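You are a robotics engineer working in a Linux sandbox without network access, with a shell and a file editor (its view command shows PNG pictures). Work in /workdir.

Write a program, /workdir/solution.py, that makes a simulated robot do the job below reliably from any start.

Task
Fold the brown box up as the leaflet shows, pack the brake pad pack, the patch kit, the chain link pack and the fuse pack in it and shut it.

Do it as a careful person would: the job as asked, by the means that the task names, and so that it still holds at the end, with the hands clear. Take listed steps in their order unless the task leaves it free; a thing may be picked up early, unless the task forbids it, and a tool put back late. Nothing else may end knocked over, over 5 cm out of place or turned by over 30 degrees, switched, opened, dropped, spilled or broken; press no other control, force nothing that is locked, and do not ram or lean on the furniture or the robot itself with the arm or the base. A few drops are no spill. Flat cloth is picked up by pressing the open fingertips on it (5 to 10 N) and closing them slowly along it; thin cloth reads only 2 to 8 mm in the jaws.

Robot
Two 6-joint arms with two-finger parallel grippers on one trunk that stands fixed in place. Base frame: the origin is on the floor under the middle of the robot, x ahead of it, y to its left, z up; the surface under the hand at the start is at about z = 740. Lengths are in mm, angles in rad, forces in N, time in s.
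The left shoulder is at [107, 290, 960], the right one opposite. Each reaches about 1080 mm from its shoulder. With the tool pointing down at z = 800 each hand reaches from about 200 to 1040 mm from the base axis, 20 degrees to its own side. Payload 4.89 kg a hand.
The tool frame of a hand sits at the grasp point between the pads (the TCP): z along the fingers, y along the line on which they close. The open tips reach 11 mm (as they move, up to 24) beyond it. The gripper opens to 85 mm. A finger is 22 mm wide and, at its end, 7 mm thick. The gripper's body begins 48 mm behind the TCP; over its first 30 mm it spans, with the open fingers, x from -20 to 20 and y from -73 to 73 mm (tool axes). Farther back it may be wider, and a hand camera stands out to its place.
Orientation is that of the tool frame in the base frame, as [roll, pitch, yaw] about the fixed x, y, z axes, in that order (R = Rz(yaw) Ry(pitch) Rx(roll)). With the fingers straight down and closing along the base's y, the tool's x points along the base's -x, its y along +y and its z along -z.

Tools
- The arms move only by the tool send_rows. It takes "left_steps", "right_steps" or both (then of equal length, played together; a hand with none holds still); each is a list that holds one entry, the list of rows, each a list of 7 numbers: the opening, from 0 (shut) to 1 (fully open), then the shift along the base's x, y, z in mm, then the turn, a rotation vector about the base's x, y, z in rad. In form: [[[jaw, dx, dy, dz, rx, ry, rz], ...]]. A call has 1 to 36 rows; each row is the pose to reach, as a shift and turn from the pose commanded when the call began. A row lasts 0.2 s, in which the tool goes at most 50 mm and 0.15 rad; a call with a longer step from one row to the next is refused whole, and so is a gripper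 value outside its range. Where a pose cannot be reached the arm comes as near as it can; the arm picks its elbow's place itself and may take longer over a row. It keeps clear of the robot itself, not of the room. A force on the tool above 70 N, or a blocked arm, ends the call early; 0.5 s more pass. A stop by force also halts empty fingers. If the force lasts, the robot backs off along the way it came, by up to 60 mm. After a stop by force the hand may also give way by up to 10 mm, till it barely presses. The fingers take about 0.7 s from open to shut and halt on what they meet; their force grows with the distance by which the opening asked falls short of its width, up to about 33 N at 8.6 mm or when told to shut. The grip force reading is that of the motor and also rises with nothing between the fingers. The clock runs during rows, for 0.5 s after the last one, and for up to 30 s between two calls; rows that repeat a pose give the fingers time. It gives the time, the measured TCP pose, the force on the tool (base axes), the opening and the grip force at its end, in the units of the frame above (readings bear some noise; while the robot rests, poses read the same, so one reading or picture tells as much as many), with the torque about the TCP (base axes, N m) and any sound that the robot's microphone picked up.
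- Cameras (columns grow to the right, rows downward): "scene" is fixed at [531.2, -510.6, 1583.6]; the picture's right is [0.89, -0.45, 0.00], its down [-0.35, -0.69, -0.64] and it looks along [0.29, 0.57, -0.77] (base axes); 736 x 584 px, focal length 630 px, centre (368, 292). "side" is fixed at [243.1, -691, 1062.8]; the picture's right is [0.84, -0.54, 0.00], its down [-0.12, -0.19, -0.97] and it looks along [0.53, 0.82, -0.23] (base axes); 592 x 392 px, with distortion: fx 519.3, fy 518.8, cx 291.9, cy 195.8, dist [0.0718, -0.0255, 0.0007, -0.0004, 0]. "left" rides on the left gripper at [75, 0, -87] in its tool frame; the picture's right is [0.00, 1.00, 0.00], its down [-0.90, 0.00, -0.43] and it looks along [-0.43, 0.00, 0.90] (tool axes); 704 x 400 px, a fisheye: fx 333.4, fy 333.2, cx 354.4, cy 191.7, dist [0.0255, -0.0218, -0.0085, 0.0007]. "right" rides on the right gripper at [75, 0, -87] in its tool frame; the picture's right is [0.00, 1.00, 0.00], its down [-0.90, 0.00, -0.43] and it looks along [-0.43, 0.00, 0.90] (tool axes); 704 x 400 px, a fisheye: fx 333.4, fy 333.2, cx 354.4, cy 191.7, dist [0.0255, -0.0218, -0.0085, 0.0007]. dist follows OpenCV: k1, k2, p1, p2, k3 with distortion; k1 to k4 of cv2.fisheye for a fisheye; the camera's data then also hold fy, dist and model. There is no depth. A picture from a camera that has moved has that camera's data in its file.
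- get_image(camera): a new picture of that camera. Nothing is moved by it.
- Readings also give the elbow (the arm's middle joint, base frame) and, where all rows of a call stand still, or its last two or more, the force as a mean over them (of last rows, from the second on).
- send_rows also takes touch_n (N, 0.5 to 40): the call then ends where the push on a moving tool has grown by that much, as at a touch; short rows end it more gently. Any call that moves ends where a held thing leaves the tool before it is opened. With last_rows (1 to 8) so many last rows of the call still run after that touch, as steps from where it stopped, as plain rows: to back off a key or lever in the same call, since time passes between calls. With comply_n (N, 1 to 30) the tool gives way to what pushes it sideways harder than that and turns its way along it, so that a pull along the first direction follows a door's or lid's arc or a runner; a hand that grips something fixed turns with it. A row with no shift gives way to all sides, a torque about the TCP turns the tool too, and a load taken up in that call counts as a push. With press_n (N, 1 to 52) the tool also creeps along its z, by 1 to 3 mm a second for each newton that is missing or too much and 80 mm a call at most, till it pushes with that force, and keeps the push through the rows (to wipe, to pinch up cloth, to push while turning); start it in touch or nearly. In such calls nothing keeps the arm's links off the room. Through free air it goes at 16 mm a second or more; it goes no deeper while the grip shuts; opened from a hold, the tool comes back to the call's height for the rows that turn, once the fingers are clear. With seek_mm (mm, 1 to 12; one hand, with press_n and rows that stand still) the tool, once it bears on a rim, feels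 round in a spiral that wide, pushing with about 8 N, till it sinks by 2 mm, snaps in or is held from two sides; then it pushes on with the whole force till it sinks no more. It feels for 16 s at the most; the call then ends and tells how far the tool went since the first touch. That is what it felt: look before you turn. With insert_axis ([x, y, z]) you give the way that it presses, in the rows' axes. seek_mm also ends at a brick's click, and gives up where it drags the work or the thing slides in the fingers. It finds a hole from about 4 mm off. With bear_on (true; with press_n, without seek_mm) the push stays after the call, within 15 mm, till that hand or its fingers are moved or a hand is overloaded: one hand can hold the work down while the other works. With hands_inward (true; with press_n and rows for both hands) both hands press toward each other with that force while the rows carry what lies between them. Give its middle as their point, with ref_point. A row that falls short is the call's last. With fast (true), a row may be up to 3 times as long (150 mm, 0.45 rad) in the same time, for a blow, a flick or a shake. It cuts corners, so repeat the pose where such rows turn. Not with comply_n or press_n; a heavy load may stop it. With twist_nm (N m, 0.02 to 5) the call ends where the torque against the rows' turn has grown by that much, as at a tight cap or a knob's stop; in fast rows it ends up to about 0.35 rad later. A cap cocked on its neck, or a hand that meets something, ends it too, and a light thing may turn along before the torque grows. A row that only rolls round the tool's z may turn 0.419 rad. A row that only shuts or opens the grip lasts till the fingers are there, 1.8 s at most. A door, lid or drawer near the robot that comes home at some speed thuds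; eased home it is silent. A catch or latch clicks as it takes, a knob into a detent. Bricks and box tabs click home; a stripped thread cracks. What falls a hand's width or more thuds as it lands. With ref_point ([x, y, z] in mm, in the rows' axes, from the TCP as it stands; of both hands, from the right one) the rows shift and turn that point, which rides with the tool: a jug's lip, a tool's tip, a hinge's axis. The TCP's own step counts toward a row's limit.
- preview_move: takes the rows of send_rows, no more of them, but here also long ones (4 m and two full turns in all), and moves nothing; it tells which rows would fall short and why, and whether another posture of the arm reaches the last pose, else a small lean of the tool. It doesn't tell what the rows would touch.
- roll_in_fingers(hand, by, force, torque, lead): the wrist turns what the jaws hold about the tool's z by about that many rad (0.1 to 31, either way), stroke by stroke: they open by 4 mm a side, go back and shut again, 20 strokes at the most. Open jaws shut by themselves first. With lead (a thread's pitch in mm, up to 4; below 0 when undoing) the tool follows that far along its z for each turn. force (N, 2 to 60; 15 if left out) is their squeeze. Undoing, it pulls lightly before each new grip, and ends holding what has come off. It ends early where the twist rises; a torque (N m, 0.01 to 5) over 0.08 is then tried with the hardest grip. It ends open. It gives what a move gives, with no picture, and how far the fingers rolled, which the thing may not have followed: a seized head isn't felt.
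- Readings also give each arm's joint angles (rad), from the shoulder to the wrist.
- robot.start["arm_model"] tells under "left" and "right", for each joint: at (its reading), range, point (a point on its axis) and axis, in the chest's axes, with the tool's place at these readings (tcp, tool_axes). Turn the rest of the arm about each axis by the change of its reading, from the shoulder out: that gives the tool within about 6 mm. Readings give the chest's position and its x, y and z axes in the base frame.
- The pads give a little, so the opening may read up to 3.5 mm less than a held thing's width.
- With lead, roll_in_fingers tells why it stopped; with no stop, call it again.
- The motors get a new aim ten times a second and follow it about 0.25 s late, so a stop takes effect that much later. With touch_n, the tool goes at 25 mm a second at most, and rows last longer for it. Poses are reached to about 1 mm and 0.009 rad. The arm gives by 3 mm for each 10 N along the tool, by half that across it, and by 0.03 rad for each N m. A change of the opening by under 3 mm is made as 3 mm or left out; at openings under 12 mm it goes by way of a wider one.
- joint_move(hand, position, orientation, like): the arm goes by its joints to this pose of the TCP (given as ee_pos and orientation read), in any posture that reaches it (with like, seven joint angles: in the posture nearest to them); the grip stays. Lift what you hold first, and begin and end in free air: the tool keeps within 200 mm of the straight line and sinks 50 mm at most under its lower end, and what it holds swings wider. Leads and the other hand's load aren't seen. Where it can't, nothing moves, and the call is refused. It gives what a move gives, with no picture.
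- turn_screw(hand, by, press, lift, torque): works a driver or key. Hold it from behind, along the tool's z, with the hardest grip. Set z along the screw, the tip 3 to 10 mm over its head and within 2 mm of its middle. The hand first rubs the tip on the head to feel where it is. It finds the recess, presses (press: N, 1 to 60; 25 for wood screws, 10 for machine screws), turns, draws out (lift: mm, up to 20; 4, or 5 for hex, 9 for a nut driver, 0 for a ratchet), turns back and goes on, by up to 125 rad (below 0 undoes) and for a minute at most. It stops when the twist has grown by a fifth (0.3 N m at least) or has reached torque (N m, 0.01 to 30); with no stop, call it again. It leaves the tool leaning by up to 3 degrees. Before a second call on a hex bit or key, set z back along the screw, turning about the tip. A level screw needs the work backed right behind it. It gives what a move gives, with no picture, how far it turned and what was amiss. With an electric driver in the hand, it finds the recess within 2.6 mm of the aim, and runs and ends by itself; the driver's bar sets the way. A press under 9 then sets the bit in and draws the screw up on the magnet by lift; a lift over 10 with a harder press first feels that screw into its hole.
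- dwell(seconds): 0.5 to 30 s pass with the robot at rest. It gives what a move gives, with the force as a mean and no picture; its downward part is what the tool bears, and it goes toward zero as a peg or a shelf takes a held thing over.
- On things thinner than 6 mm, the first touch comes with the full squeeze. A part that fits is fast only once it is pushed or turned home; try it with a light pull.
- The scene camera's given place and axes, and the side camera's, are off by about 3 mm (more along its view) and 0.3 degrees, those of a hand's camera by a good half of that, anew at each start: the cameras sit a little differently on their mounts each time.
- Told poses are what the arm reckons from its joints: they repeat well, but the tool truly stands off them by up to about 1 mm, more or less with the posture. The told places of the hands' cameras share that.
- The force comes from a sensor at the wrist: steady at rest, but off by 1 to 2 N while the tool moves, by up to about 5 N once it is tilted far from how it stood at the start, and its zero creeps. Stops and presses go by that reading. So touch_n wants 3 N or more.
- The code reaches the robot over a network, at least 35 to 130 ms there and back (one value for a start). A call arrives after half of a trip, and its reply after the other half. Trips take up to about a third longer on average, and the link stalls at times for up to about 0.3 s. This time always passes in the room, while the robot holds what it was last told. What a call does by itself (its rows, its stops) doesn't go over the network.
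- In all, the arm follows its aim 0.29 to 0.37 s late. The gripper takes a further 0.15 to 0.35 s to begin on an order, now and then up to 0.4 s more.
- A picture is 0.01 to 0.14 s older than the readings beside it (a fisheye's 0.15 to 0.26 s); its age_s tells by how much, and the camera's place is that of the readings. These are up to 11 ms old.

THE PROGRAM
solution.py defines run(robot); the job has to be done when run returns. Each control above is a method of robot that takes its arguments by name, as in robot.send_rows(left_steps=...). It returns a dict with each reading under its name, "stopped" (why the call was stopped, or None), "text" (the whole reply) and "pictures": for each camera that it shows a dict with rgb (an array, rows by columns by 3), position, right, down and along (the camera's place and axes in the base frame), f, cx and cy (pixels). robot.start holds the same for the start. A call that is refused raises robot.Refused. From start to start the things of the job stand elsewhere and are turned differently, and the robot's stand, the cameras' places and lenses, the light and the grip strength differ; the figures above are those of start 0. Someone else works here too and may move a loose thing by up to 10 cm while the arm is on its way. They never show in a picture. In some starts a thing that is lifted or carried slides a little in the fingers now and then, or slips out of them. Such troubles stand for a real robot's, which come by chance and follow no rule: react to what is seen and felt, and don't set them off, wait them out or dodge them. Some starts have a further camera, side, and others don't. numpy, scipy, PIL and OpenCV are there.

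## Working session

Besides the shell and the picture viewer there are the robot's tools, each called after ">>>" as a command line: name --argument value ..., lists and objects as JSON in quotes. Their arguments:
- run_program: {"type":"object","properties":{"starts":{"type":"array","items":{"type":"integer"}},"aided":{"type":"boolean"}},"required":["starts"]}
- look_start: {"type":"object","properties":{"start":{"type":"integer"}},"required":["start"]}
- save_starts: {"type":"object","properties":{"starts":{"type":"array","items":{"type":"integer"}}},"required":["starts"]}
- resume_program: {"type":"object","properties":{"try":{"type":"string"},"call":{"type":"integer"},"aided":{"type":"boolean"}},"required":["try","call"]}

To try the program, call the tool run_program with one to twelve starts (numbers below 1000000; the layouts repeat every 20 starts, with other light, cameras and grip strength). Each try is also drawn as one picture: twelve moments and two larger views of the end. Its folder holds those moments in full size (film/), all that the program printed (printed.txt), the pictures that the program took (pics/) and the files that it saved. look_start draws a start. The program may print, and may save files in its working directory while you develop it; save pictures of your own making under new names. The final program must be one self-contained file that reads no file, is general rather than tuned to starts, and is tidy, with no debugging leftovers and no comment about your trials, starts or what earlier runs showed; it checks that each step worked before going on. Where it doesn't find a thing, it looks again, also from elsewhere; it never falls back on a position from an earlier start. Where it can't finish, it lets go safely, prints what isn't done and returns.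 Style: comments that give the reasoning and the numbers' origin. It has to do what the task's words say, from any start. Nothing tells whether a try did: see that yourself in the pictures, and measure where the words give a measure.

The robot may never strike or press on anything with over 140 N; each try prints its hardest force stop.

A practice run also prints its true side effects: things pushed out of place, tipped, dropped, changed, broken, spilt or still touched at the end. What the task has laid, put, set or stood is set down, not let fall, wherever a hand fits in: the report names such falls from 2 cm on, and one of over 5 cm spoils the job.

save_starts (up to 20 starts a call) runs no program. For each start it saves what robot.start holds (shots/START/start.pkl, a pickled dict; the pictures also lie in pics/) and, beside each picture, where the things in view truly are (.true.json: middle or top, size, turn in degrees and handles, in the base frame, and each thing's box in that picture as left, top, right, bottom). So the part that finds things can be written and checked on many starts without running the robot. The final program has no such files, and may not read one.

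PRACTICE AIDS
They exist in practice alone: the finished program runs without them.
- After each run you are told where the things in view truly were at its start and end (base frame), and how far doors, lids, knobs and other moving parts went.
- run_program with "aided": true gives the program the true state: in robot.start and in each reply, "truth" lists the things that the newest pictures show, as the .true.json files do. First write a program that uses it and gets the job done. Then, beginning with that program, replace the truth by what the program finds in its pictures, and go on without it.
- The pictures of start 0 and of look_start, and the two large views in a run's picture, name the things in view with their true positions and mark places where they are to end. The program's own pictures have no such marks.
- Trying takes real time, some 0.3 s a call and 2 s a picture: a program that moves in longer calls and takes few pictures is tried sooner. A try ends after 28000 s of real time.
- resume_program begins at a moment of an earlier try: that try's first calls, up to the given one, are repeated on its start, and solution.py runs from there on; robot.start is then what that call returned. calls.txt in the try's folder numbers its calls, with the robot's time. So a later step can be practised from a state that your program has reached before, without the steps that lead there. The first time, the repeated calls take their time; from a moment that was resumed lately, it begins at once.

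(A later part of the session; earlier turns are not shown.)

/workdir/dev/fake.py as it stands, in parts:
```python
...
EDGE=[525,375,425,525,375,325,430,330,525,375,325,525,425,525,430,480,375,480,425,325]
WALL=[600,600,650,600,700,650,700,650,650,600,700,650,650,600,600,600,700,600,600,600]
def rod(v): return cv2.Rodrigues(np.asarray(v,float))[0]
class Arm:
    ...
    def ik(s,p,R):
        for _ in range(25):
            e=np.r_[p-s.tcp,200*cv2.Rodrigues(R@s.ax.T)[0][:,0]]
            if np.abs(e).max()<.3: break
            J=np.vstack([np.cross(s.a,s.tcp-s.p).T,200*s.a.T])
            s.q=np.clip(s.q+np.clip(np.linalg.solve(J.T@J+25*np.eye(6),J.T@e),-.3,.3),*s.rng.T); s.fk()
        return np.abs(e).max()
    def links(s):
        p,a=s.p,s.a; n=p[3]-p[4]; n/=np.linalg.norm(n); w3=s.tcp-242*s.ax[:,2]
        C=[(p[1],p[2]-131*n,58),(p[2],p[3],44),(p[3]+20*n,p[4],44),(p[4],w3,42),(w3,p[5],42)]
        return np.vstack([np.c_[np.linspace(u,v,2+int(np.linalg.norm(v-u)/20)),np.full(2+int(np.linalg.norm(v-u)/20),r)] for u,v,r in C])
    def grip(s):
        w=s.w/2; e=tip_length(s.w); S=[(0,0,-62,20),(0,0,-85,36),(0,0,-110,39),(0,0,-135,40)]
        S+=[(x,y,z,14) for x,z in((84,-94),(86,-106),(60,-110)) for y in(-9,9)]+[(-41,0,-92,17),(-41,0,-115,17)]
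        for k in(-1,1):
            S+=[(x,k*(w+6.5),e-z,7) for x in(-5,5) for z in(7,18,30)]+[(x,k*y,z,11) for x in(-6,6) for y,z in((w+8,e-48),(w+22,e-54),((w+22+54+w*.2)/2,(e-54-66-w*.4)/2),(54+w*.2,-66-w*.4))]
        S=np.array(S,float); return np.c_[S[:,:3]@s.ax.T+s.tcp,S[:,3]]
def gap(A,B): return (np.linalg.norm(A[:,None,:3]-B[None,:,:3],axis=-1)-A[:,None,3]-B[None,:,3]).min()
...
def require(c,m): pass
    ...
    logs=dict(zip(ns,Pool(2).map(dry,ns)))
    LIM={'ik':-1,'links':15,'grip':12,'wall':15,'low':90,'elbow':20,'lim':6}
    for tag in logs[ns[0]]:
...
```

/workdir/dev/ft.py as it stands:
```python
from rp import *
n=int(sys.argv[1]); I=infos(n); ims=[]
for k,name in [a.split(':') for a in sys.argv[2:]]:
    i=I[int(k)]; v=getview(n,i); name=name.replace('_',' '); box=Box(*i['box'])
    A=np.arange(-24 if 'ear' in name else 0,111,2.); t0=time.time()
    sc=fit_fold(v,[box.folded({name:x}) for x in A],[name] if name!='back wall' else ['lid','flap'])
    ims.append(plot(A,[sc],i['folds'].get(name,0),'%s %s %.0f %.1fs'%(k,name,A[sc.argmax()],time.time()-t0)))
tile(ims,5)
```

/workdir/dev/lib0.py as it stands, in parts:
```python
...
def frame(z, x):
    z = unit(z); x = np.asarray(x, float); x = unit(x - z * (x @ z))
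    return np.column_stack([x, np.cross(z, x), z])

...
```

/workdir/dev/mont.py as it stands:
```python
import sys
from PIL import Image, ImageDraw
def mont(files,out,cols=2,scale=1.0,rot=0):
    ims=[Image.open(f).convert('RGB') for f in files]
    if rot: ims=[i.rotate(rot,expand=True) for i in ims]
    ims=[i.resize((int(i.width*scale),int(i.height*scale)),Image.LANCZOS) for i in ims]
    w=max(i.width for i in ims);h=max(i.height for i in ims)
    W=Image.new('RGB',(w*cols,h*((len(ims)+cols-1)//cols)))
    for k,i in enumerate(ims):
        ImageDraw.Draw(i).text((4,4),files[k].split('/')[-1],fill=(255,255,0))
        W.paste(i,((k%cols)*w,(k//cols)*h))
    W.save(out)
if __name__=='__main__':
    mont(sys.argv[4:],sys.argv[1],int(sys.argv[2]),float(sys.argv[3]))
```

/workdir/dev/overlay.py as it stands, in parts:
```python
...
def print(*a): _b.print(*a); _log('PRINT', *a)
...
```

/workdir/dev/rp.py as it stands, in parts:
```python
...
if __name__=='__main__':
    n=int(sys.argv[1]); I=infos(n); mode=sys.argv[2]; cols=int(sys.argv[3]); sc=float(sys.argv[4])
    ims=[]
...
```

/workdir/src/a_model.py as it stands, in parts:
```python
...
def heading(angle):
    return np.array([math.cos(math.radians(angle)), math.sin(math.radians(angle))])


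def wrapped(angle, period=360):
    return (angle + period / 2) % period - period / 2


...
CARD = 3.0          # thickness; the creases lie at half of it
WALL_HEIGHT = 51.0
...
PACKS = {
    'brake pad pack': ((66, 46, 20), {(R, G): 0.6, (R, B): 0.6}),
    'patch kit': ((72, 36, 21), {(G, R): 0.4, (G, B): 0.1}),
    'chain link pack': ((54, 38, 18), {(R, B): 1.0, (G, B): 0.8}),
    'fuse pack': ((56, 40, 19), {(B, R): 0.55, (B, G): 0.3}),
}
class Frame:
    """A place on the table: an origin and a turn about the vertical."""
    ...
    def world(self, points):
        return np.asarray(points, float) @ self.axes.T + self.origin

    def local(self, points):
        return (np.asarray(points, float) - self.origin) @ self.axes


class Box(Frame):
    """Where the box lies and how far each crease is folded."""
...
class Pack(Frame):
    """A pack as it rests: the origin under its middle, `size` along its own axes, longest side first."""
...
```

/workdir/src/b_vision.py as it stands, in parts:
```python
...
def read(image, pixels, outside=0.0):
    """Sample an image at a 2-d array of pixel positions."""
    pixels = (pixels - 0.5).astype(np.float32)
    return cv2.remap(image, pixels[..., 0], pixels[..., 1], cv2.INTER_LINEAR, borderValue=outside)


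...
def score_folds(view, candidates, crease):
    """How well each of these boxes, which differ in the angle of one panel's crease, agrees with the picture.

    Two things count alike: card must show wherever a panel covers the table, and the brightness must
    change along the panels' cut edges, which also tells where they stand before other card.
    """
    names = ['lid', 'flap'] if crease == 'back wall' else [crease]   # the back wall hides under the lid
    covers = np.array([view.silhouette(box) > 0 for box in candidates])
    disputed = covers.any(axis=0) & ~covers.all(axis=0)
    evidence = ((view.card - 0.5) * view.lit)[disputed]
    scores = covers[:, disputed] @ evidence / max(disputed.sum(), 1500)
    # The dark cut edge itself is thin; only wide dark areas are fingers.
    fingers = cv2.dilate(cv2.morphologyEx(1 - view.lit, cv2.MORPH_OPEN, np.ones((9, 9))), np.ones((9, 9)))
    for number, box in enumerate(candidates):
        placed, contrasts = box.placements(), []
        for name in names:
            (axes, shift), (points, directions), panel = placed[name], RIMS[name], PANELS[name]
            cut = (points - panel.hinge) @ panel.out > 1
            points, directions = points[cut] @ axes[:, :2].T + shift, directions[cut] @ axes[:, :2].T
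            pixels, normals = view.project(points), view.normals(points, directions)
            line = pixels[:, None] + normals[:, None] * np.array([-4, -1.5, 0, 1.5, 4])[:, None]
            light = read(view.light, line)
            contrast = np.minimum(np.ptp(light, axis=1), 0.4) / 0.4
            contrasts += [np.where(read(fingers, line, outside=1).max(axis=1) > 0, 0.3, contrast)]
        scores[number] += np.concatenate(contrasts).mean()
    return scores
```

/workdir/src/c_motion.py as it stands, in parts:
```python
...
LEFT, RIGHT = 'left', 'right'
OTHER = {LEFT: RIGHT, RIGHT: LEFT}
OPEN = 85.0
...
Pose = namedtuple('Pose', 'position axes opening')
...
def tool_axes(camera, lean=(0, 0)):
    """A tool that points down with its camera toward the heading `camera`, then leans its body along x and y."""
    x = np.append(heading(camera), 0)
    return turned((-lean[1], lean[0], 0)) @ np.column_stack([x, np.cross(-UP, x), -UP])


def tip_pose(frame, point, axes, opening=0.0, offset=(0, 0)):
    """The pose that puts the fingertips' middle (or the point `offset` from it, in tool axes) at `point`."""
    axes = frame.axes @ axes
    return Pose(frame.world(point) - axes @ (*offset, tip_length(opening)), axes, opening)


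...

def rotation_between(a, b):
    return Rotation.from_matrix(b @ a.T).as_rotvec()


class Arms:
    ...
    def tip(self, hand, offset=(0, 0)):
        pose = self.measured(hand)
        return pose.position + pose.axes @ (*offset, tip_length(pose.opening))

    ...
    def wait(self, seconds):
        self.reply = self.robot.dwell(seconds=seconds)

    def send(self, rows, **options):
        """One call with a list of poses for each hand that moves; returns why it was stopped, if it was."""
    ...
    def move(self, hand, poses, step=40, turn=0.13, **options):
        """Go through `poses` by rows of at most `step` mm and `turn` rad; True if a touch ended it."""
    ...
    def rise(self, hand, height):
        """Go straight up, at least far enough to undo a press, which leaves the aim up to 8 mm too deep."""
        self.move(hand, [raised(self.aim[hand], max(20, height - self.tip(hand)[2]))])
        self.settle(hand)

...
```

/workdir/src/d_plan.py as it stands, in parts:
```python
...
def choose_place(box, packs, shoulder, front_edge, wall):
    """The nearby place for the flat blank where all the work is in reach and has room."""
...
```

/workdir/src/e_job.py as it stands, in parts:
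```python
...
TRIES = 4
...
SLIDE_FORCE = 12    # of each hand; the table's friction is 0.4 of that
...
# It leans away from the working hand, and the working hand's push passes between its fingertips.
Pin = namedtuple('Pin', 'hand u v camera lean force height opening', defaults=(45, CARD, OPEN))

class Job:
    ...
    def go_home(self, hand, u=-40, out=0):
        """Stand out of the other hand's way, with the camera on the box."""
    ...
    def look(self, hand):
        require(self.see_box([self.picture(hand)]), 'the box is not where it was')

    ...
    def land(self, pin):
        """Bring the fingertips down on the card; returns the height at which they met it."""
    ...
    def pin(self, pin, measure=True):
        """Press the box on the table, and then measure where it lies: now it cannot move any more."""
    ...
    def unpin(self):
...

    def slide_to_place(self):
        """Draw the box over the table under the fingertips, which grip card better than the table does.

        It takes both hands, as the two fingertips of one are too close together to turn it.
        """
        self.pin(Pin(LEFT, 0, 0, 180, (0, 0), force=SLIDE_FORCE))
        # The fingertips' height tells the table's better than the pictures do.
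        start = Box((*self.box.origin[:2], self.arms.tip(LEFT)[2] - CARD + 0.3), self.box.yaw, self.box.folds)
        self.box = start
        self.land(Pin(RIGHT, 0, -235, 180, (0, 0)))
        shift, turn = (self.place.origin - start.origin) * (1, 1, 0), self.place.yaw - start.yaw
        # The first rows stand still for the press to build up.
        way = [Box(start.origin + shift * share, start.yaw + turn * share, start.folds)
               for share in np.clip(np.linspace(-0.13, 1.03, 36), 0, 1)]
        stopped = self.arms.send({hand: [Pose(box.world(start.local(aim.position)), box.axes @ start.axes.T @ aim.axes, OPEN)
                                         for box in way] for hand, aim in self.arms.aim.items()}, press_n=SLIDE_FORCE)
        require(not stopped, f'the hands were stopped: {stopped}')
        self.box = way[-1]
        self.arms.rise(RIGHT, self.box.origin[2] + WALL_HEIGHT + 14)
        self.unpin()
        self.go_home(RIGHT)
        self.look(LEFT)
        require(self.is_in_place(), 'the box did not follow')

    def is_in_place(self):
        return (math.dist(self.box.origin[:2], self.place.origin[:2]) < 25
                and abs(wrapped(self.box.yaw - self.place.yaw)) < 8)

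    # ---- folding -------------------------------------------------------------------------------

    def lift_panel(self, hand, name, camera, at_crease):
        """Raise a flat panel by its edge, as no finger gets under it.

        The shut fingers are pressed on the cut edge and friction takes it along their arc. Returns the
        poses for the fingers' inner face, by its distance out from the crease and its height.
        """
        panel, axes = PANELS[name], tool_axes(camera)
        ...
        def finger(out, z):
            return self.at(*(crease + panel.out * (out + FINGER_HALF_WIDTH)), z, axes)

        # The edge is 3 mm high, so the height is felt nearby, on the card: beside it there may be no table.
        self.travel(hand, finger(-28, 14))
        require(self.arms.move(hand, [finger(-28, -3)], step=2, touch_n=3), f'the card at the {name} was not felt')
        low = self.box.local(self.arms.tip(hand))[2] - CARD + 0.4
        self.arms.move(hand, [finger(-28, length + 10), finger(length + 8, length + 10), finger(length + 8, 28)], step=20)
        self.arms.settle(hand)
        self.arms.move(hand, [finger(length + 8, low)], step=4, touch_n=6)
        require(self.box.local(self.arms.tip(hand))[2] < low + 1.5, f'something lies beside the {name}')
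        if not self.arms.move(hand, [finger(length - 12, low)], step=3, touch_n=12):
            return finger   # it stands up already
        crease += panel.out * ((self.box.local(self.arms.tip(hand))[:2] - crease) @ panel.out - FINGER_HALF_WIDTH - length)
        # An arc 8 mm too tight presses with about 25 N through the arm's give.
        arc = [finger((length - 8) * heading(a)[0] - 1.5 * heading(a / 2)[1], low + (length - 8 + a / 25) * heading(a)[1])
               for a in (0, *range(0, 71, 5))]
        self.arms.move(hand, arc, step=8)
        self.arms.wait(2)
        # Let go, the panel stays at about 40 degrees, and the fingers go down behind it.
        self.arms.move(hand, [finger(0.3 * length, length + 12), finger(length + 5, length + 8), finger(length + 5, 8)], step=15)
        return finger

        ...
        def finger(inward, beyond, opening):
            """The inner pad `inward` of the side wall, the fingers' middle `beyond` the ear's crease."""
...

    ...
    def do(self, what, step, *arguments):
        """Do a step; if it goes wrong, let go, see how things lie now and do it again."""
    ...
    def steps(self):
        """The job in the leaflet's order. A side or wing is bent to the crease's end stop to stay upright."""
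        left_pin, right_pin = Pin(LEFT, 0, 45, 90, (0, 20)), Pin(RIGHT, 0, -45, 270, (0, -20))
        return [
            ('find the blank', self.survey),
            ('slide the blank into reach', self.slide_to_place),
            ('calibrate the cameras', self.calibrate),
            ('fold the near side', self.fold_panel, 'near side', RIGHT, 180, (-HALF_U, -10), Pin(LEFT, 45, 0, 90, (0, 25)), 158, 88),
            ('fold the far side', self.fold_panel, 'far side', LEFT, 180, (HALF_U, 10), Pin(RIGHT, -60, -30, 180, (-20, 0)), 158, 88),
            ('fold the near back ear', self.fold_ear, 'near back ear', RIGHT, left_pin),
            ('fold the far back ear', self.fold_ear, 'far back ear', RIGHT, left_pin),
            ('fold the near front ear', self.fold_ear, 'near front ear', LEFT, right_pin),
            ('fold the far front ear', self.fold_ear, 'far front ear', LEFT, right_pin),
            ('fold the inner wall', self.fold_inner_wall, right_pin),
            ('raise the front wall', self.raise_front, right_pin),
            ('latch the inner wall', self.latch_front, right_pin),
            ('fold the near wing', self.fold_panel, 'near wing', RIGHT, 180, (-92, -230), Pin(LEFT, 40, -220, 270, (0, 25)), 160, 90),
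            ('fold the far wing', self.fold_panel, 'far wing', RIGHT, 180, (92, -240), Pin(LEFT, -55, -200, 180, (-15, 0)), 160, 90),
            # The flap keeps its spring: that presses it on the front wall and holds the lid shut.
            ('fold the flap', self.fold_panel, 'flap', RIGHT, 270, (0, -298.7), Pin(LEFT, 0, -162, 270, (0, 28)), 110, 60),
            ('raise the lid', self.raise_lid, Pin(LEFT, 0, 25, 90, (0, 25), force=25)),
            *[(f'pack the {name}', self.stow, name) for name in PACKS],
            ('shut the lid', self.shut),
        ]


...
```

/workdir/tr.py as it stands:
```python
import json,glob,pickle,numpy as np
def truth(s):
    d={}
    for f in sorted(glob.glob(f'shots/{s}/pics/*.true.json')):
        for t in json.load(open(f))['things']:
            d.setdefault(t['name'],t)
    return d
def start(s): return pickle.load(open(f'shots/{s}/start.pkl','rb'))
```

```bash
cd /workdir; cat > lg <<'EOF'
#!/bin/bash
# ./lg RUN[_startS] [grep pattern]
r=${1%%_*}; s=; [[ $1 == *_* ]] && s=${1##*_}
for d in /workdir/runs/$(printf %03d $r)_start${s:-*}; do echo "#### $(basename $d)"
grep -E "${2:-.}" $d/log.txt | sed 's/  */ /g; s/\[ /[/g; s/ \]/]/g; s/\. / /g; s/\.\]/]/g' | cut -c1-200; done
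EOF
sed -i "s#def rundir(n): .*#def rundir(n): n=str(n).split('_'); return glob.glob('/workdir/runs/%03d_start%s'%(int(n[0]),n[1] if n[1:] else '*'))[0]#; s/n=int(sys.argv\[1\])/n=sys.argv[1]/" dev/rp.py dev/ft.py
sed -i "s#d = glob.glob('/workdir/runs/%03d_\*' % int(a\[i + 1\]))\[0\]#n = a[i + 1].split('_'); d = glob.glob('/workdir/runs/%03d_start%s' % (int(n[0]), n[1] if n[1:] else '*'))[0]#" mk
./lg 26_9 | awk '/== find/,/== calib/; /== fold the inner/,/END/' | grep -v go_home; ./lg 26_13 | awk '/== slide/,/== fold the far side/; /== fold the far wing/,/END/' | grep -v go_home; ./lg 26 FOLD
```

```text
== find the blank (call 0, t 0)
 1 2.6 r survey:767 tip[419.7 -120.1 1039.7] F[0 0 -0] w85.2 BOX 571 4 y-28.6 t0
 3 4.8 l survey:767 tip[399.3 279.8 1039.5] F[0 0 0] w85.2 
 4 PACK pic[1, 2] survey:772 brake pad pack ok=True [66 46 20] err [-1.4 -1] -1.3 true [-208 418 10]
 4 PACK pic[1, 2] survey:772 patch kit ok=True [72 36 21] err [1.9 -0.2] 0.0 true [-96 284 10]
 4 PACK pic[1, 2] survey:772 chain link pack ok=True [54 38 18] err [1.6 -0.7] -0.3 true [-191 244 9]
 4 PACK pic[1, 2] survey:772 fuse pack ok=True [56 40 19] err [2.4 -0.8] 0.0 true [27 271 9]
 box [572.2 3.2 739.8] -28.7 err [1.2 -0.3 -0.2] -0.1 place [492.2 83.2 739.8] -0.7 wall 592.3667520913307
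 done: 
== slide the blank into reach (call 4, t 5)
 6 12.2 l land:881 tip[-0 0.2 65.8] F[0 -0 0] w85.2 
 7 15.8 l land:882 tip[0.4 0.4 3.5] F[-0 -0 2] w85.2 TOUCH
 8 17.4 l pin:896 tip[0.4 0.4 3.2] F[-3 1 12] w85.7 
 9 SEE pic[3] pin:899 ok=True n168 sh0.81 sp0.33 err [0.3 -1.1 -0.2] 0.0 0.1s 
 10 19.5 r land:881 tip[-0.6 -234.5 64.9] F[0 0 0] w85.2 
 11 23.2 r land:882 tip[-0 -235.1 2.5] F[1 0 1] w85.2 TOUCH
 13 32.3 r slide_to_place:927 tip[0.2 -235.5 61.5] F[0 -0 -1] w85.2 BOX 522 67 y-9.1 t0
 14 33.4 l unpin:906 tip[0.8 1.5 59.3] F[-0 -0 0] w85.2 
 17 SEE pic[4] slide_to_place:930 ok=True n179 sh0.86 sp0.39 err [1.7 -0.1 0.2] 0.2 0.1s 
PRINT slide the blank into reach: the box did not follow
 18 39.2 l let_go:1255 tip[-100.6 192.6 190] F[-0 -0 -0] w85.2 
 19 40.2 r let_go:1255 tip[-38.2 -222.1 189.3] F[0 -0 -0] w85.2 
 20 42.1 r regain_box:829 tip[-40.6 -250.1 270.5] F[1 -0 -1] w85.2 
 21 44.1 l regain_box:829 tip[-39.2 150.5 270.1] F[-0 0 1] w85.2 
 23 SEE pic[5, 6] regain_box:830 ok=True n410 sh0.79 sp0.29 err [0.7 -0.7 0.2] 0.2 0.2s 
 25 49.1 l land:881 tip[-0.4 -0.1 64.7] F[-0 -0 1] w85.2 
 26 52.8 l land:882 tip[0.5 -0.4 2.7] F[0 -0 2] w85.2 TOUCH
 27 54.3 l pin:896 tip[0.5 -0.4 2.5] F[-3 1 11] w85.7 
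 28 SEE pic[7] pin:899 ok=True n163 sh0.80 sp0.32 err [0.1 -0.8 0.2] 0.1 0.1s 
 29 56.5 r land:881 tip[0.1 -235.1 65.1] F[0 -0 0] w85.2 
 30 60.1 r land:882 tip[-0 -234.9 2.5] F[0 0 2] w85.2 TOUCH
 32 69.2 r slide_to_place:927 tip[-0.2 -234.5 60.7] F[1 -0 -1] w85.2 BOX 507 78 y-4.7 t0
 33 70.4 l unpin:906 tip[0.8 0.3 58.8] F[-0 0 0] w85.2 
 36 SEE pic[8] slide_to_place:930 ok=True n163 sh0.77 sp0.39 err [1.4 0.1 0] -0.0 0.1s 
 done: 
== calibrate the cameras (call 36, t 75)
== fold the inner wall (call 124, t 342)
 125 346.7 l lift_panel:952 tip[0.1 124.6 14.1] F[-0 0 1] w0.0 
 126 348.9 l lift_panel:953 tip[0.6 125.1 3.1] F[0 -0 1] w0.0 TOUCH
 127 351.7 l lift_panel:955 tip[-1.1 208.9 28] F[0 -0 1] w0.0 
 128 353.2 l lift_panel:957 tip[-0.4 208.8 18] F[0 -0 0] w0.0 TOUCH
PRINT fold the inner wall: something lies beside the inner wall
 129 354.6 l let_go:1255 tip[-0.8 208.7 109.6] F[0 0 0] w0.0 
 130 355.9 r let_go:1255 tip[-2.5 -34.9 90] F[0 -1 -1] w85.2 
 131 359.9 r regain_box:829 tip[-40.6 -250.3 270.4] F[1 0 -0] w85.2 
 132 363.8 l regain_box:829 tip[-38.7 150.6 270] F[0 -0 0] w84.8 
 134 SEE pic[25, 26] regain_box:830 ok=True n606 sh0.93 sp0.28 err [-0.2 -0.2 0] -0.4 0.2s 
 136 370.2 r land:881 tip[0.7 -34.2 68.4] F[-0 -1 1] w85.2 
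 137 373.8 r land:882 tip[-0.2 -34.5 6.3] F[0 -0 2] w85.2 TOUCH
 138 375.4 r pin:896 tip[-0.1 -34.7 5.6] F[-9 -5 43] w85.7 
 139 SEE pic[27] pin:899 ok=True n129 sh0.83 sp0.41 err [0.5 -0.8 0] -0.1 0.1s 
 140 379.9 l lift_panel:952 tip[-0.7 124.4 15.1] F[0 0 0] w0.0 
 141 382.2 l lift_panel:953 tip[0.4 125 2.9] F[-1 -1 2] w0.0 TOUCH
 142 385.0 l lift_panel:955 tip[-1 209 28.1] F[-0 -0 0] w0.0 
 143 386.5 l lift_panel:957 tip[-0.1 209.1 18.1] F[-0 -1 3] w0.0 TOUCH
PRINT fold the inner wall: something lies beside the inner wall
PRINT Not done: fold the inner wall, raise the front wall, latch the inner wall, fold the near wing, fold the far wing, fold the flap, raise the lid, pack the brake pad pack, pack the patch kit, pack 
 144 387.9 l let_go:1255 tip[-0.4 209.2 110.3] F[-0 0 0] w0.0 
 145 389.2 r let_go:1255 tip[-0.7 -34 90.6] F[0 -1 -0] w85.2 
END t 389 calls 145 cpu 6
== slide the blank into reach (call 4, t 4)
 6 12.7 l land:881 tip[-0.9 -0.3 64.8] F[-1 -1 1] w85.1 
 7 16.3 l land:882 tip[0.1 -0.2 1.3] F[-0 -1 2] w85.1 TOUCH
 8 17.8 l pin:896 tip[0.1 -0.3 1] F[-3 1 11] w85.8 
 9 SEE pic[3] pin:899 ok=True n137 sh0.51 sp0.35 err [3.7 1.4 1.5] -0.4 0.1s 
 10 19.9 r land:881 tip[-1.1 -234.7 65.7] F[-0 -0 1] w85.1 
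 11 23.6 r land:882 tip[0 -235.3 3.1] F[1 -0 1] w85.1 TOUCH
 14 33.9 r slide_to_place:927 tip[3.5 -235.3 65.3] F[-0 0 -0] w85.1 BOX 673 -1 y8.2 t0
 14 33.9 r slide_to_place:927 tip[3.5 -235.3 65.3] F[-0 0 -0] w85.1 
 15 34.9 l unpin:906 tip[-3.3 -1.3 63.2] F[-0 -0 0] w85.1 
 18 SEE pic[4] slide_to_place:930 ok=True n137 sh0.62 sp0.42 err [-1.3 0.1 -0.2] -0.4 0.1s 
 done: 
== calibrate the cameras (call 18, t 40)
 19 43.4 l calibrate:793 tip[-29.8 69.8 190.3] F[-0 -1 0] w85.1 
 21 48.6 l calibrate:793 tip[19.8 -14.7 189.5] F[-1 -0 -0] w85.1 
 25 55.3 r calibrate:793 tip[-29.5 -190.1 189.9] F[-0 -1 -0] w85.1 
 27 60.5 r calibrate:793 tip[20 -134.3 189.8] F[-0 -0 0] w85.1 
 calib err [0.7 -0.5 -0.2] -0.2 {'right': [-0.29, -0.43, -2.01, 0.12, -0.12, -0.29], 'left': [-0.05, 0.08, 3.82, -0.23, -0.08, -0.06]}
 done: 
== fold the near side (call 30, t 63)
 32 69.4 l land:881 tip[45.1 -10.2 70.2] F[1 -1 1] w85.1 
 33 73.0 l land:882 tip[45.4 -9.8 7.5] F[0 -1 2] w85.1 TOUCH
 34 74.5 l pin:896 tip[45.5 -10.2 6.8] F[-6 2 42] w85.8 
 35 SEE pic[11] pin:899 ok=True n206 sh0.81 sp0.28 err [0.9 -0.5 -0.2] -0.1 0.1s 
 36 78.5 r lift_panel:952 tip[-79.5 -10.8 13.7] F[-0 -0 0] w0.0 
 37 80.7 r lift_panel:953 tip[-79.1 -10.3 3.2] F[-1 1 2] w0.0 TOUCH
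 38 83.4 r lift_panel:955 tip[-165 -9.8 28.1] F[-0 0 0] w0.0 
 39 85.5 r lift_panel:957 tip[-164.2 -9.6 0.7] F[-1 0 0] w0.0 
 40 87.3 r lift_panel:959 tip[-156.4 -9.6 0.5] F[-1 1 1] w0.0 TOUCH
 41 88.4 r lift_panel:965 tip[-153.9 -9.9 0.3] F[0 -0 2] w0.0 BOX 677 -0 y8.3 t0 STOP stopped in row 3 (left hand): the force on the tool passed its limit at 70 N (the readings are from after the stop
PRINT fold the near side: the right hand was stopped: stopped in row 3 (left hand): the force on the tool passed its limit at 70 N (the readings are from after the stop); the commanded pose is now the
 42 89.7 l let_go:1255 tip[47.8 -10 108.5] F[1 -1 2] w85.1 
 43 91.9 r let_go:1255 tip[-156 -9.5 110.7] F[-0 -1 -0] w0.0 
 44 94.8 r regain_box:829 tip[-39.4 -250.3 270] F[-1 0 -0] w85.1 
 45 98.7 l regain_box:829 tip[-40.3 149.6 269.7] F[-0 -1 1] w85.1 
 47 SEE pic[12, 13] regain_box:830 ok=True n464 sh0.88 sp0.26 err [0.2 -0.7 -0.2] -0.1 0.2s 
 49 105.0 l land:881 tip[45 -9.5 69.5] F[0 -1 2] w85.1 
 50 108.7 l land:882 tip[44.6 -10.2 7.6] F[0 -2 3] w85.1 TOUCH
 51 110.2 l pin:896 tip[45.6 -10.4 6.6] F[-6 0 41] w86.1 
 52 SEE pic[14] pin:899 ok=True n210 sh0.84 sp0.27 err [0.8 -0.5 -0.2] -0.2 0.1s 
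 53 113.2 r lift_panel:952 tip[-80.5 -10 15.1] F[0 0 0] w0.0 
 54 115.6 r lift_panel:953 tip[-79.5 -9.5 3.2] F[-1 1 2] w0.0 TOUCH
 55 119.2 r lift_panel:955 tip[-164.5 -10.6 27.5] F[-1 -0 1] w0.0 
 56 121.2 r lift_panel:957 tip[-164.4 -10 0.6] F[-0 0 0] w0.0 
 57 123.0 r lift_panel:959 tip[-156.3 -10 0.4] F[-0 -1 0] w0.0 BOX 678 0 y8.3 t0 TOUCH
 58 126.9 r lift_panel:965 tip[-122.9 -9.5 46.2] F[-10 -1 12] w0.0 Sn=68 BOX 681 0 y8.2 t0
 59 129.5 wait FL[-2 -0 45] FR[-8 -2 12] 
 60 132.0 r lift_panel:968 tip[-161.1 -10.4 8.6] F[-1 -0 1] w0.0 Sn=36
 61 137.9 r fold_panel:981 tip[-72.1 -9.7 25.1] F[-12 -2 15] w0.0 Sn=145 Enf=-20 Enb=-20
 62 144.4 wait FL[-1 -0 45] FR[-5 -1 8] Sn=150 Enf=-40 Enb=-40
 63 146.9 r fold_panel:984 tip[-144.4 -10.2 39] F[-0 -0 0] w0.0 Sn=87 Enf=-19 Enb=-19
 65 SEE pic[15] is_folded:864 ok=True n240 sh0.83 sp0.29 err [0.8 -0.8 -0.2] -0.1 0.1s 
 65 FOLD near side True ['pic15 90 m0.29'] true 87.3
 done: Sn=87 Enf=-19 Enb=-19
== fold the far side (call 65, t 150)
== fold the far wing (call 180, t 485)
 181 486.0 l unpin:906 tip[35.3 -229.2 37.5] F[1 -1 1] w84.8 BOX 686 1 y8.3 t0
 184 495.9 l land:881 tip[-44.3 -199.7 68] F[1 -1 1] w84.8 
 185 499.6 l land:882 tip[-44.2 -199.5 5.9] F[0 -1 2] w85.1 TOUCH
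 186 501.1 l pin:896 tip[-43.9 -200.9 4.8] F[-5 7 38] w86.1 
 187 SEE pic[29] pin:899 ok=True n174 sh0.68 sp0.72 err [1.2 -0.4 -0.2] -0.2 0.1s 
 188 504.1 r lift_panel:952 tip[76.6 -243.3 25.4] F[-1 -0 0] w0.0 STOP stopped in row 11 (left hand): the arm was blocked (hand on something outside); the commanded pose is now the measured one
PRINT fold the far wing: the right hand was stopped: stopped in row 11 (left hand): the arm was blocked (hand on something outside); the commanded pose is now the measured one
 189 505.0 l let_go:1255 tip[-43.2 -203.8 5.6] F[1 0 3] w85.1 BOX 686 -0 y8.3 t0
 190 506.3 r let_go:1255 tip[75.9 -240.5 109.8] F[-1 -0 -1] w0.0 
 191 508.6 r regain_box:829 tip[-40.3 -249.8 269.8] F[-1 -0 -0] w84.8 
 192 509.7 l regain_box:829 tip[-42 -202.7 67.3] F[0 -1 0] w84.8 
PRINT fold the far wing: the left hand fell short
PRINT Not done: fold the far wing, fold the flap, raise the lid, pack the brake pad pack, pack the patch kit, pack the chain link pack, pack the fuse pack, shut the lid
 193 510.6 l let_go:1255 tip[-41.9 -202.9 67.5] F[0 -2 0] w84.8 
 194 511.5 r let_go:1255 tip[-40.4 -250.1 289.7] F[-0 -0 -0] w84.8 
END t 512 calls 194 cpu 6
#### 026_start13
 65 FOLD near side True ['pic15 90 m0.29'] true 87.3
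 85 FOLD far side True ['pic17 86 m0.53'] true 86.9
 98 FOLD near back ear True ['pic19 87 m0.51'] true 89.1
 104 FOLD far back ear True ['pic20 87 m0.42'] true 89.4
 117 FOLD near front ear True ['pic22 87 m0.40'] true 90.0
 123 FOLD far front ear True ['pic23 87 m0.34'] true 89.1
 136 FOLD inner wall True ['pic24 78 m0.25'] true 74.4
 144 FOLD front wall True ['pic25 18 m-0.03'] true 50.8
 162 FOLD front wall True ['pic26 67 m-0.02'] true 89.5
 180 FOLD near wing True ['pic28 76 m-0.03'] true 90.8
#### 026_start9
 66 FOLD near side True ['pic16 88 m0.49'] true 87.2
 86 FOLD far side True ['pic18 90 m0.67'] true 88.4
 99 FOLD near back ear True ['pic20 87 m0.55'] true 89.7
 105 FOLD far back ear True ['pic21 87 m0.42'] true 89.3
 118 FOLD near front ear True ['pic23 90 m0.32'] true 90.1
 124 FOLD far front ear True ['pic24 90 m0.27'] true 89.8
```

```bash
cd /workdir && python3 dev/rp.py 26_13 draw 2 1 25 26 28 29; ls runs/026_start13/film; python3 dev/mont.py v/c.png 2 1 $(ls runs/026_start13/film/* | tail -4)
```

```text
00_0s.png
01_31s.png
02_55s.png
03_75s.png
04_101s.png
05_132s.png
06_174s.png
07_226s.png
08_283s.png
09_338s.png
10_419s.png
11_511s.png
```

View /workdir/v/b.png

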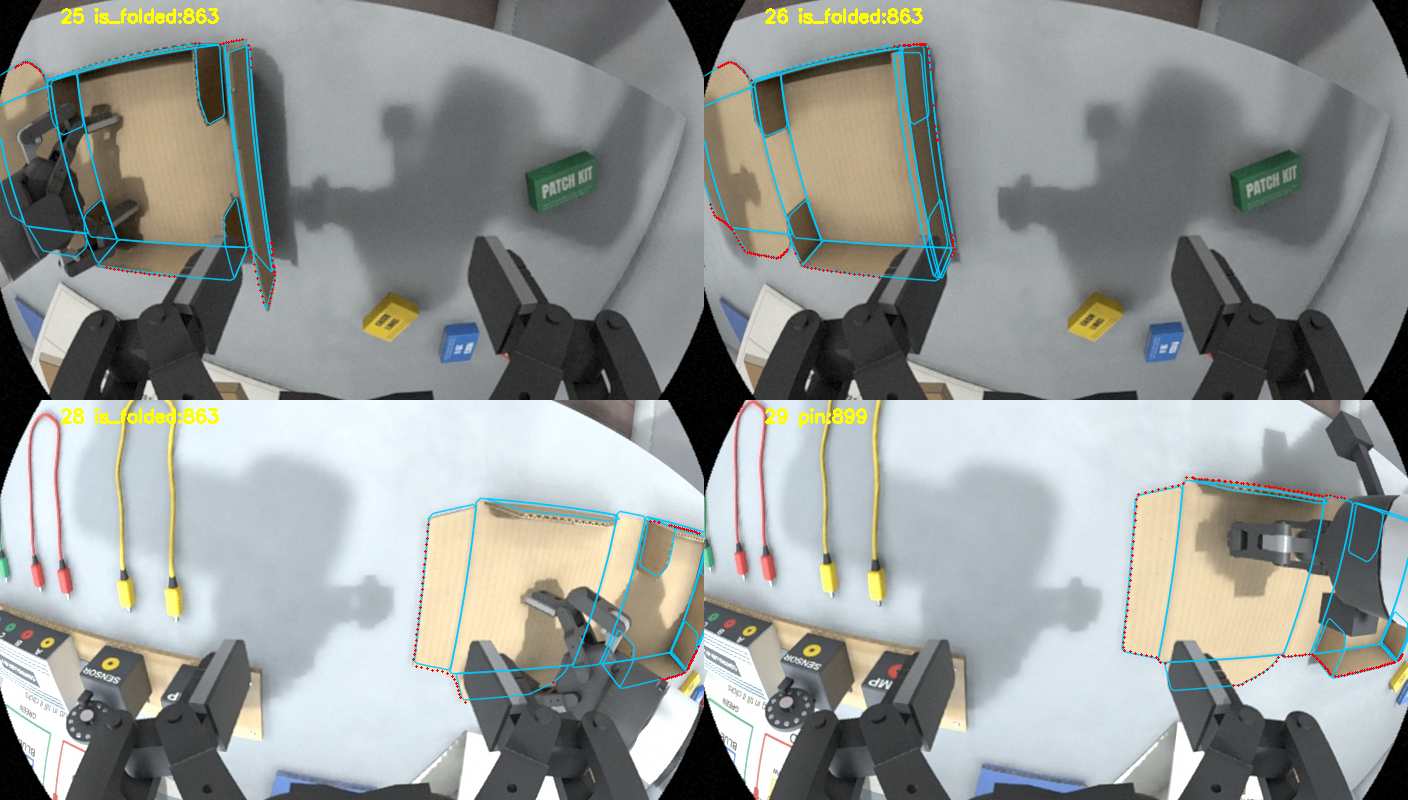

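View /workdir/runs/026_start13/film.png

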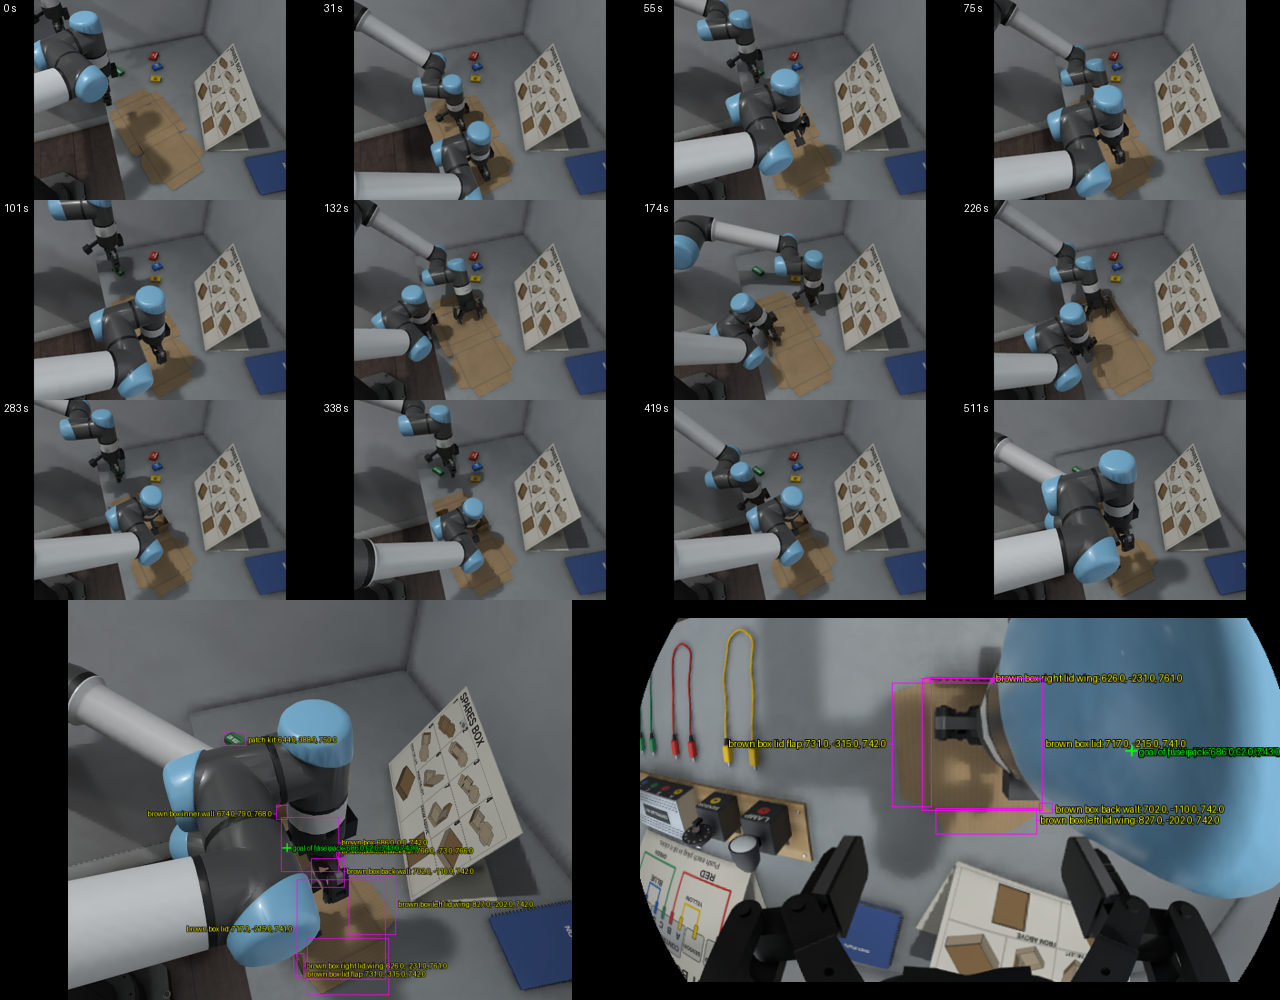

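```bash
cd /workdir && cat > dev/s_fw.py <<'EOF'
import sys; sys.path[:0]=['.','dev']
from fake import *
import itertools
def place(n):
    T=truth(n); b=T['brown box']; B0=Box((*b['centre'][:2],740),wrapped(b['yaw']+180))
    packs=[Pack((*T[k]['centre'][:2],740),T[k]['yaw'],PACKS[k][0]) for k in PACKS]
    st=start(n); sh={h:np.array(st['arm_model'][h]['point'][0][:2]) for h in OTHER}
    return choose_place(B0,packs,sh,EDGE[n]+4,WALL[n]-4),st
def goto(a,p):
    a.w=p.opening; p0,R0=a.tcp.copy(),a.ax.copy(); rv=rotation_between(R0,p.axes)
    for f in np.linspace(.2,1,5): e=a.ik(p0+(p.position-p0)*f,rod(rv*f)@R0)
    return e
if __name__=='__main__':
  cases=[]
  for n in (13,17,19,7,4,0,8):
    P,st=place(n); print(n,P.origin,P.yaw)
    for dy in (-4,4): cases.append((Frame(P.origin+(10,0,0),P.yaw+dy),st))
  res=[]
  for rv in (-230,-260):
    Rs=[]
    for P,st in cases:
        a=Arm(st['arm_model']['right']); out=[]
        for u,z in ((75,5),(75,51),(152,51),(152,1),(72,15)):
            e=goto(a,tip_pose(P,(u,rv,z),tool_axes(180))); out.append((a.links(),a.grip(),e))
        Rs.append(out)
    print('right ik',max(o[2] for r in Rs for o in r))
    for cam in (90,180,270):
      arms=[Arm(st['arm_model']['left']) for P,st in cases]
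      for a,(P,st) in zip(arms,cases): goto(a,tip_pose(P,(-40,-100,100),tool_axes(180),85)); goto(a,tip_pose(P,(-40,-100,100),tool_axes(cam),85))
      for (u,v),lu,lv in itertools.product([(-40,-165),(0,-165),(-40,-190)] if cam!=180 else [(-60,-190),(-30,-190)],(-25,-15,0) if cam==180 else (0,),(0,) if cam==180 else (15,25,35,45)):
        L=G=1e9;E=0;lim=1e9
        for a,(P,st),out in zip(arms,cases,Rs):
            E=max(E,goto(a,tip_pose(P,(u,v,6),tool_axes(cam,(lu,lv)),85))); l,g=a.links(),a.grip()
            lim=min(lim,np.degrees(min((a.q-a.rng[:,0])[[0,1,3,4,5]].min(),(a.rng[:,1]-a.q).min())))
            for rl,rg,_ in out: L=min(L,gap(l,rl)); G=min(G,gap(g,rg),gap(g,rl),gap(l,rg))
        print(rv,cam,u,v,lu,lv,'links %.0f grip %.0f ik %.1f lim %.0f'%(L,G,E,lim))
EOF
OMP_NUM_THREADS=1 python3 dev/s_fw.py
```

```text
13 [668.  -1. 740.] 5.0
17 [639.  14. 740.] 7.0
19 [454. -51. 740.] 0.0
7 [446. 136. 740.] -1.0
4 [505.  53. 740.] 1.0
0 [675.  69. 740.] -1.0
8 [691. 105. 740.] 6.0
right ik 0.2528261292359275
-230 90 -40 -165 0 15 links 40 grip 23 ik 0.0 lim 42
-230 90 -40 -165 0 25 links 80 grip 39 ik 0.2 lim 38
-230 90 -40 -165 0 35 links 111 grip 49 ik 0.2 lim 34
-230 90 -40 -165 0 45 links 132 grip 57 ik 0.2 lim 32
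-230 90 0 -165 0 15 links 42 grip 8 ik 0.0 lim 47
-230 90 0 -165 0 25 links 68 grip 20 ik 0.2 lim 43
-230 90 0 -165 0 35 links 91 grip 33 ik 0.2 lim 40
-230 90 0 -165 0 45 links 113 grip 43 ik 0.2 lim 37
-230 90 -40 -190 0 15 links 16 grip 5 ik 0.0 lim 45
-230 90 -40 -190 0 25 links 57 grip 18 ik 0.2 lim 40
-230 90 -40 -190 0 35 links 92 grip 34 ik 0.2 lim 37
-230 90 -40 -190 0 45 links 112 grip 42 ik 0.2 lim 34
-230 180 -60 -190 -25 0 links 62 grip 34 ik 0.0 lim 41
-230 180 -60 -190 -15 0 links 22 grip 19 ik 0.2 lim 44
-230 180 -60 -190 0 0 links -36 grip 1 ik 0.0 lim 48
-230 180 -30 -190 -25 0 links 36 grip 11 ik 0.0 lim 44
-230 180 -30 -190 -15 0 links -5 grip 2 ik 0.2 lim 47
-230 180 -30 -190 0 0 links -50 grip -20 ik 0.0 lim 45
-230 270 -40 -165 0 15 links 40 grip -11 ik 0.0 lim 34
-230 270 -40 -165 0 25 links 80 grip 3 ik 0.2 lim 35
-230 270 -40 -165 0 35 links 111 grip 23 ik 0.2 lim 34
-230 270 -40 -165 0 45 links 132 grip 45 ik 0.2 lim 32
-230 270 0 -165 0 15 links 42 grip -23 ik 0.0 lim 37
-230 270 0 -165 0 25 links 68 grip -3 ik 0.2 lim 37
-230 270 0 -165 0 35 links 91 grip 20 ik 0.2 lim 37
-230 270 0 -165 0 45 links 113 grip 40 ik 0.2 lim 35
-230 270 -40 -190 0 15 links 16 grip -10 ik 0.0 lim 33
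-230 270 -40 -190 0 25 links 57 grip -11 ik 0.2 lim 33
-230 270 -40 -190 0 35 links 93 grip 1 ik 0.2 lim 33
-230 270 -40 -190 0 45 links 112 grip 21 ik 0.2 lim 31
right ik 0.24921656382878155
-260 90 -40 -165 0 15 links 65 grip 49 ik 0.0 lim 42
-260 90 -40 -165 0 25 links 103 grip 60 ik 0.2 lim 38
-260 90 -40 -165 0 35 links 136 grip 69 ik 0.2 lim 34
-260 90 -40 -165 0 45 links 156 grip 77 ik 0.2 lim 32
-260 90 0 -165 0 15 links 66 grip 35 ik 0.0 lim 47
-260 90 0 -165 0 25 links 94 grip 48 ik 0.2 lim 43
-260 90 0 -165 0 35 links 118 grip 57 ik 0.2 lim 40
-260 90 0 -165 0 45 links 140 grip 66 ik 0.2 lim 37
-260 90 -40 -190 0 15 links 41 grip 27 ik 0.0 lim 45
-260 90 -40 -190 0 25 links 80 grip 43 ik 0.2 lim 40
-260 90 -40 -190 0 35 links 115 grip 52 ik 0.2 lim 37
-260 90 -40 -190 0 45 links 136 grip 60 ik 0.2 lim 34
-260 180 -60 -190 -25 0 links 70 grip 52 ik 0.0 lim 41
-260 180 -60 -190 -15 0 links 33 grip 41 ik 0.2 lim 44
-260 180 -60 -190 0 0 links -16 grip 22 ik 0.0 lim 48
-260 180 -30 -190 -25 0 links 45 grip 36 ik 0.0 lim 44
-260 180 -30 -190 -15 0 links 9 grip 22 ik 0.2 lim 47
-260 180 -30 -190 0 0 links -25 grip 2 ik 0.0 lim 45
-260 270 -40 -165 0 15 links 65 grip 9 ik 0.0 lim 34
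-260 270 -40 -165 0 25 links 103 grip 30 ik 0.2 lim 35
-260 270 -40 -165 0 35 links 136 grip 52 ik 0.2 lim 34
-260 270 -40 -165 0 45 links 156 grip 75 ik 0.2 lim 32
-260 270 0 -165 0 15 links 66 grip 4 ik 0.0 lim 37
-260 270 0 -165 0 25 links 94 grip 26 ik 0.2 lim 37
-260 270 0 -165 0 35 links 118 grip 43 ik 0.2 lim 37
-260 270 0 -165 0 45 links 140 grip 57 ik 0.2 lim 35
-260 270 -40 -190 0 15 links 41 grip -9 ik 0.0 lim 33
-260 270 -40 -190 0 25 links 80 grip 7 ik 0.2 lim 33
-260 270 -40 -190 0 35 links 115 grip 27 ik 0.2 lim 33
-260 270 -40 -190 0 45 links 136 grip 50 ik 0.2 lim 31
```

```bash
cd /workdir && cat > dev/ed.py <<'EOF'
M='/workdir/src/c_motion.py'; J='/workdir/src/e_job.py'; V='/workdir/src/b_vision.py'; P='/workdir/src/d_plan.py'; A='/workdir/src/a_model.py'; O='/workdir/dev/overlay.py'; F='/workdir/dev/fake.py'
def sub(path, old, new, count=1):
    s=open(path).read()
    assert old in s, old[:60]
    open(path,'w').write(s.replace(old,new,count))
def between(path, start, end, new):
    s=open(path).read()
    a=s.index(start); b=s.index(end,a)
    open(path,'w').write(s[:a]+new+s[b:])
EOF
PYTHONPATH=dev python3 - <<'EOF'
from ed import *
sub(J,"(92, -240), Pin(LEFT, -55, -200, 180, (-15, 0))","(92, -228), Pin(LEFT, -22, -175, 90, (0, 27))")
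sub(J,"defaults=(45, CARD, OPEN)","defaults=(42, CARD, OPEN)")
between(J,"        self.arms.move(hand, [finger(length + 8, low)], step=4, touch_n=6)","        require(self.box.local","""        if self.arms.move(hand, [finger(length + 8, low)], step=4, touch_n=6) and self.box.local(self.arms.tip(hand))[2] > 9:
            # A pack lies there; it is nudged out of the way.
            self.arms.move(hand, [finger(length + 8, 40), finger(length - 30, 40), finger(length - 30, 9),
                                  finger(length + 16, 9), finger(length + 8, 9)], step=6)
            self.arms.move(hand, [finger(length + 8, low)], step=4, touch_n=6)
""")
between(J,"        # An arc 8 mm too tight","        self.arms.wait(2)","""        # An arc 7 mm too tight presses with about 20 N through the arm's give. That is built up slowly,
        # as a jolt would drag at the pinning fingers.
        arc = [finger((length - 7) * heading(a)[0] - 1.5 * heading(a / 2)[1], low + (length - 7 + a / 25) * heading(a)[1])
               for a in range(0, 71, 5)]
        self.arms.move(hand, [finger(length - depth, low) for depth in range(1, 8)] + arc, step=8)
""")
between(J,"    def slide_to_place(self):","    # ---- folding",'''    def slide_to_place(self):
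        """Draw the box over the table under the fingertips, which grip card a little better than the table does.

        It takes both hands, as the two fingertips of one are too close together to turn it. They slip
        by about a fifth of the way, so they go that much farther, and what is left is made up next time.
        """
        for _ in range(TRIES):
            self.pin(Pin(LEFT, 0, 0, 180, (0, 0), force=SLIDE_FORCE))
            # The fingertips' height tells the table's better than the pictures do.
            start = self.box = Box((*self.box.origin[:2], self.arms.tip(LEFT)[2] - CARD + 0.3), self.box.yaw, self.box.folds)
            self.land(Pin(RIGHT, 0, -235, 180, (0, 0)))
            shift, turn = (self.place.origin - start.origin) * (1, 1, 0), self.place.yaw - start.yaw
            rows = min(30, 3 + int((np.linalg.norm(shift) + 4 * abs(turn)) / 8))
            # The first rows stand still for the press to build up.
            way = [Frame(start.origin + shift * share, start.yaw + turn * share)
                   for share in (0, 0, 0, 0, *np.linspace(0, 1.2, rows), 1.2)]
            stopped = self.arms.send({hand: [carried(aim, start, frame) for frame in way]
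                                      for hand, aim in self.arms.aim.items()}, press_n=SLIDE_FORCE)
            require(not stopped, f'the hands were stopped: {stopped}')
            self.box = Box(start.origin + shift, self.place.yaw, start.folds)
            self.arms.rise(RIGHT, self.box.origin[2] + WALL_HEIGHT + 14)
            self.unpin()
            self.go_home(RIGHT)
            self.look(LEFT)
            if self.is_in_place(10, 3):
                return
        require(self.is_in_place(), 'the box does not follow the fingers')

    def is_in_place(self, distance=30, turn=8):
        return (math.dist(self.box.origin[:2], self.place.origin[:2]) < distance
                and abs(wrapped(self.box.yaw - self.place.yaw)) < turn)

''')
sub(M,"def rotation_between",'''def carried(pose, start, end):
    """Where a pose gets to if it goes along with a frame."""
    return Pose(end.world(start.local(pose.position)), end.axes @ start.axes.T @ pose.axes, pose.opening)


def rotation_between''')
sub(V,"""            light = read(view.light, line)
            contrast = np.minimum(np.ptp(light, axis=1), 0.4) / 0.4
""","""            # An edge with no card on either side is a shadow's.
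            contrast = np.minimum(np.ptp(read(view.light, line), axis=1) / 0.4, 1) * read(view.card, line).max(axis=1)
""")
sub(F,"'links':15,'grip':12","'links':50,'grip':20")
EOF
OMP_NUM_THREADS=1 python3 dev/fake.py
```

```text
find the blank               wall  16:11 15:14 
fold the near side           links 10:30 11:32 7:33 16:36 6:36 0:38 [[45, -5, 18], [-71, -10, 42]]
fold the near side           grip  10:17 11:18 7:19 8:19 3:19 13:19 [[45, -5, 18], [-80, -10, 134]]
fold the far side            links 11:45 10:47 0:49 7:49 6:49 [[71, 10, 42], [-53, -30, 17]]
fold the far side            grip  10:18 7:18 11:18 0:18 16:18 5:18 [[71, 10, 42], [-53, -30, 17]]
latch the inner wall         links 17:34 13:34 18:40 8:41 15:45 14:47 [[-53, 83, 44], [66, 76, 74]]
latch the inner wall         grip  7:15 16:15 11:15 10:15 5:15 0:15 [[-53, 82, 45], [58, 52, 137]]
fold the near wing           links 14:50 1:50 8:50 11:50 17:50 4:50 [[40, -225, 18], [-72, -230, 39]]
fold the near wing           grip  12:15 6:15 2:15 16:15 1:15 9:15 [[40, -225, 18], [-75, -230, 27]]
fold the near wing           lim   19:5 [[40, -225, 18], [-152, -230, 25]]
fold the far wing            grip  14:15 4:15 18:15 17:15 15:15 9:15 [[-22, -180, 18], [75, -228, 27]]
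fold the flap                grip  19:14 17:14 18:14 14:14 15:14 8:14 [[0, -166, 18], [0, -282, 27]]
shut the lid                 wall  3:14 [[0, 141, 88], [0, -57, 73]]
```

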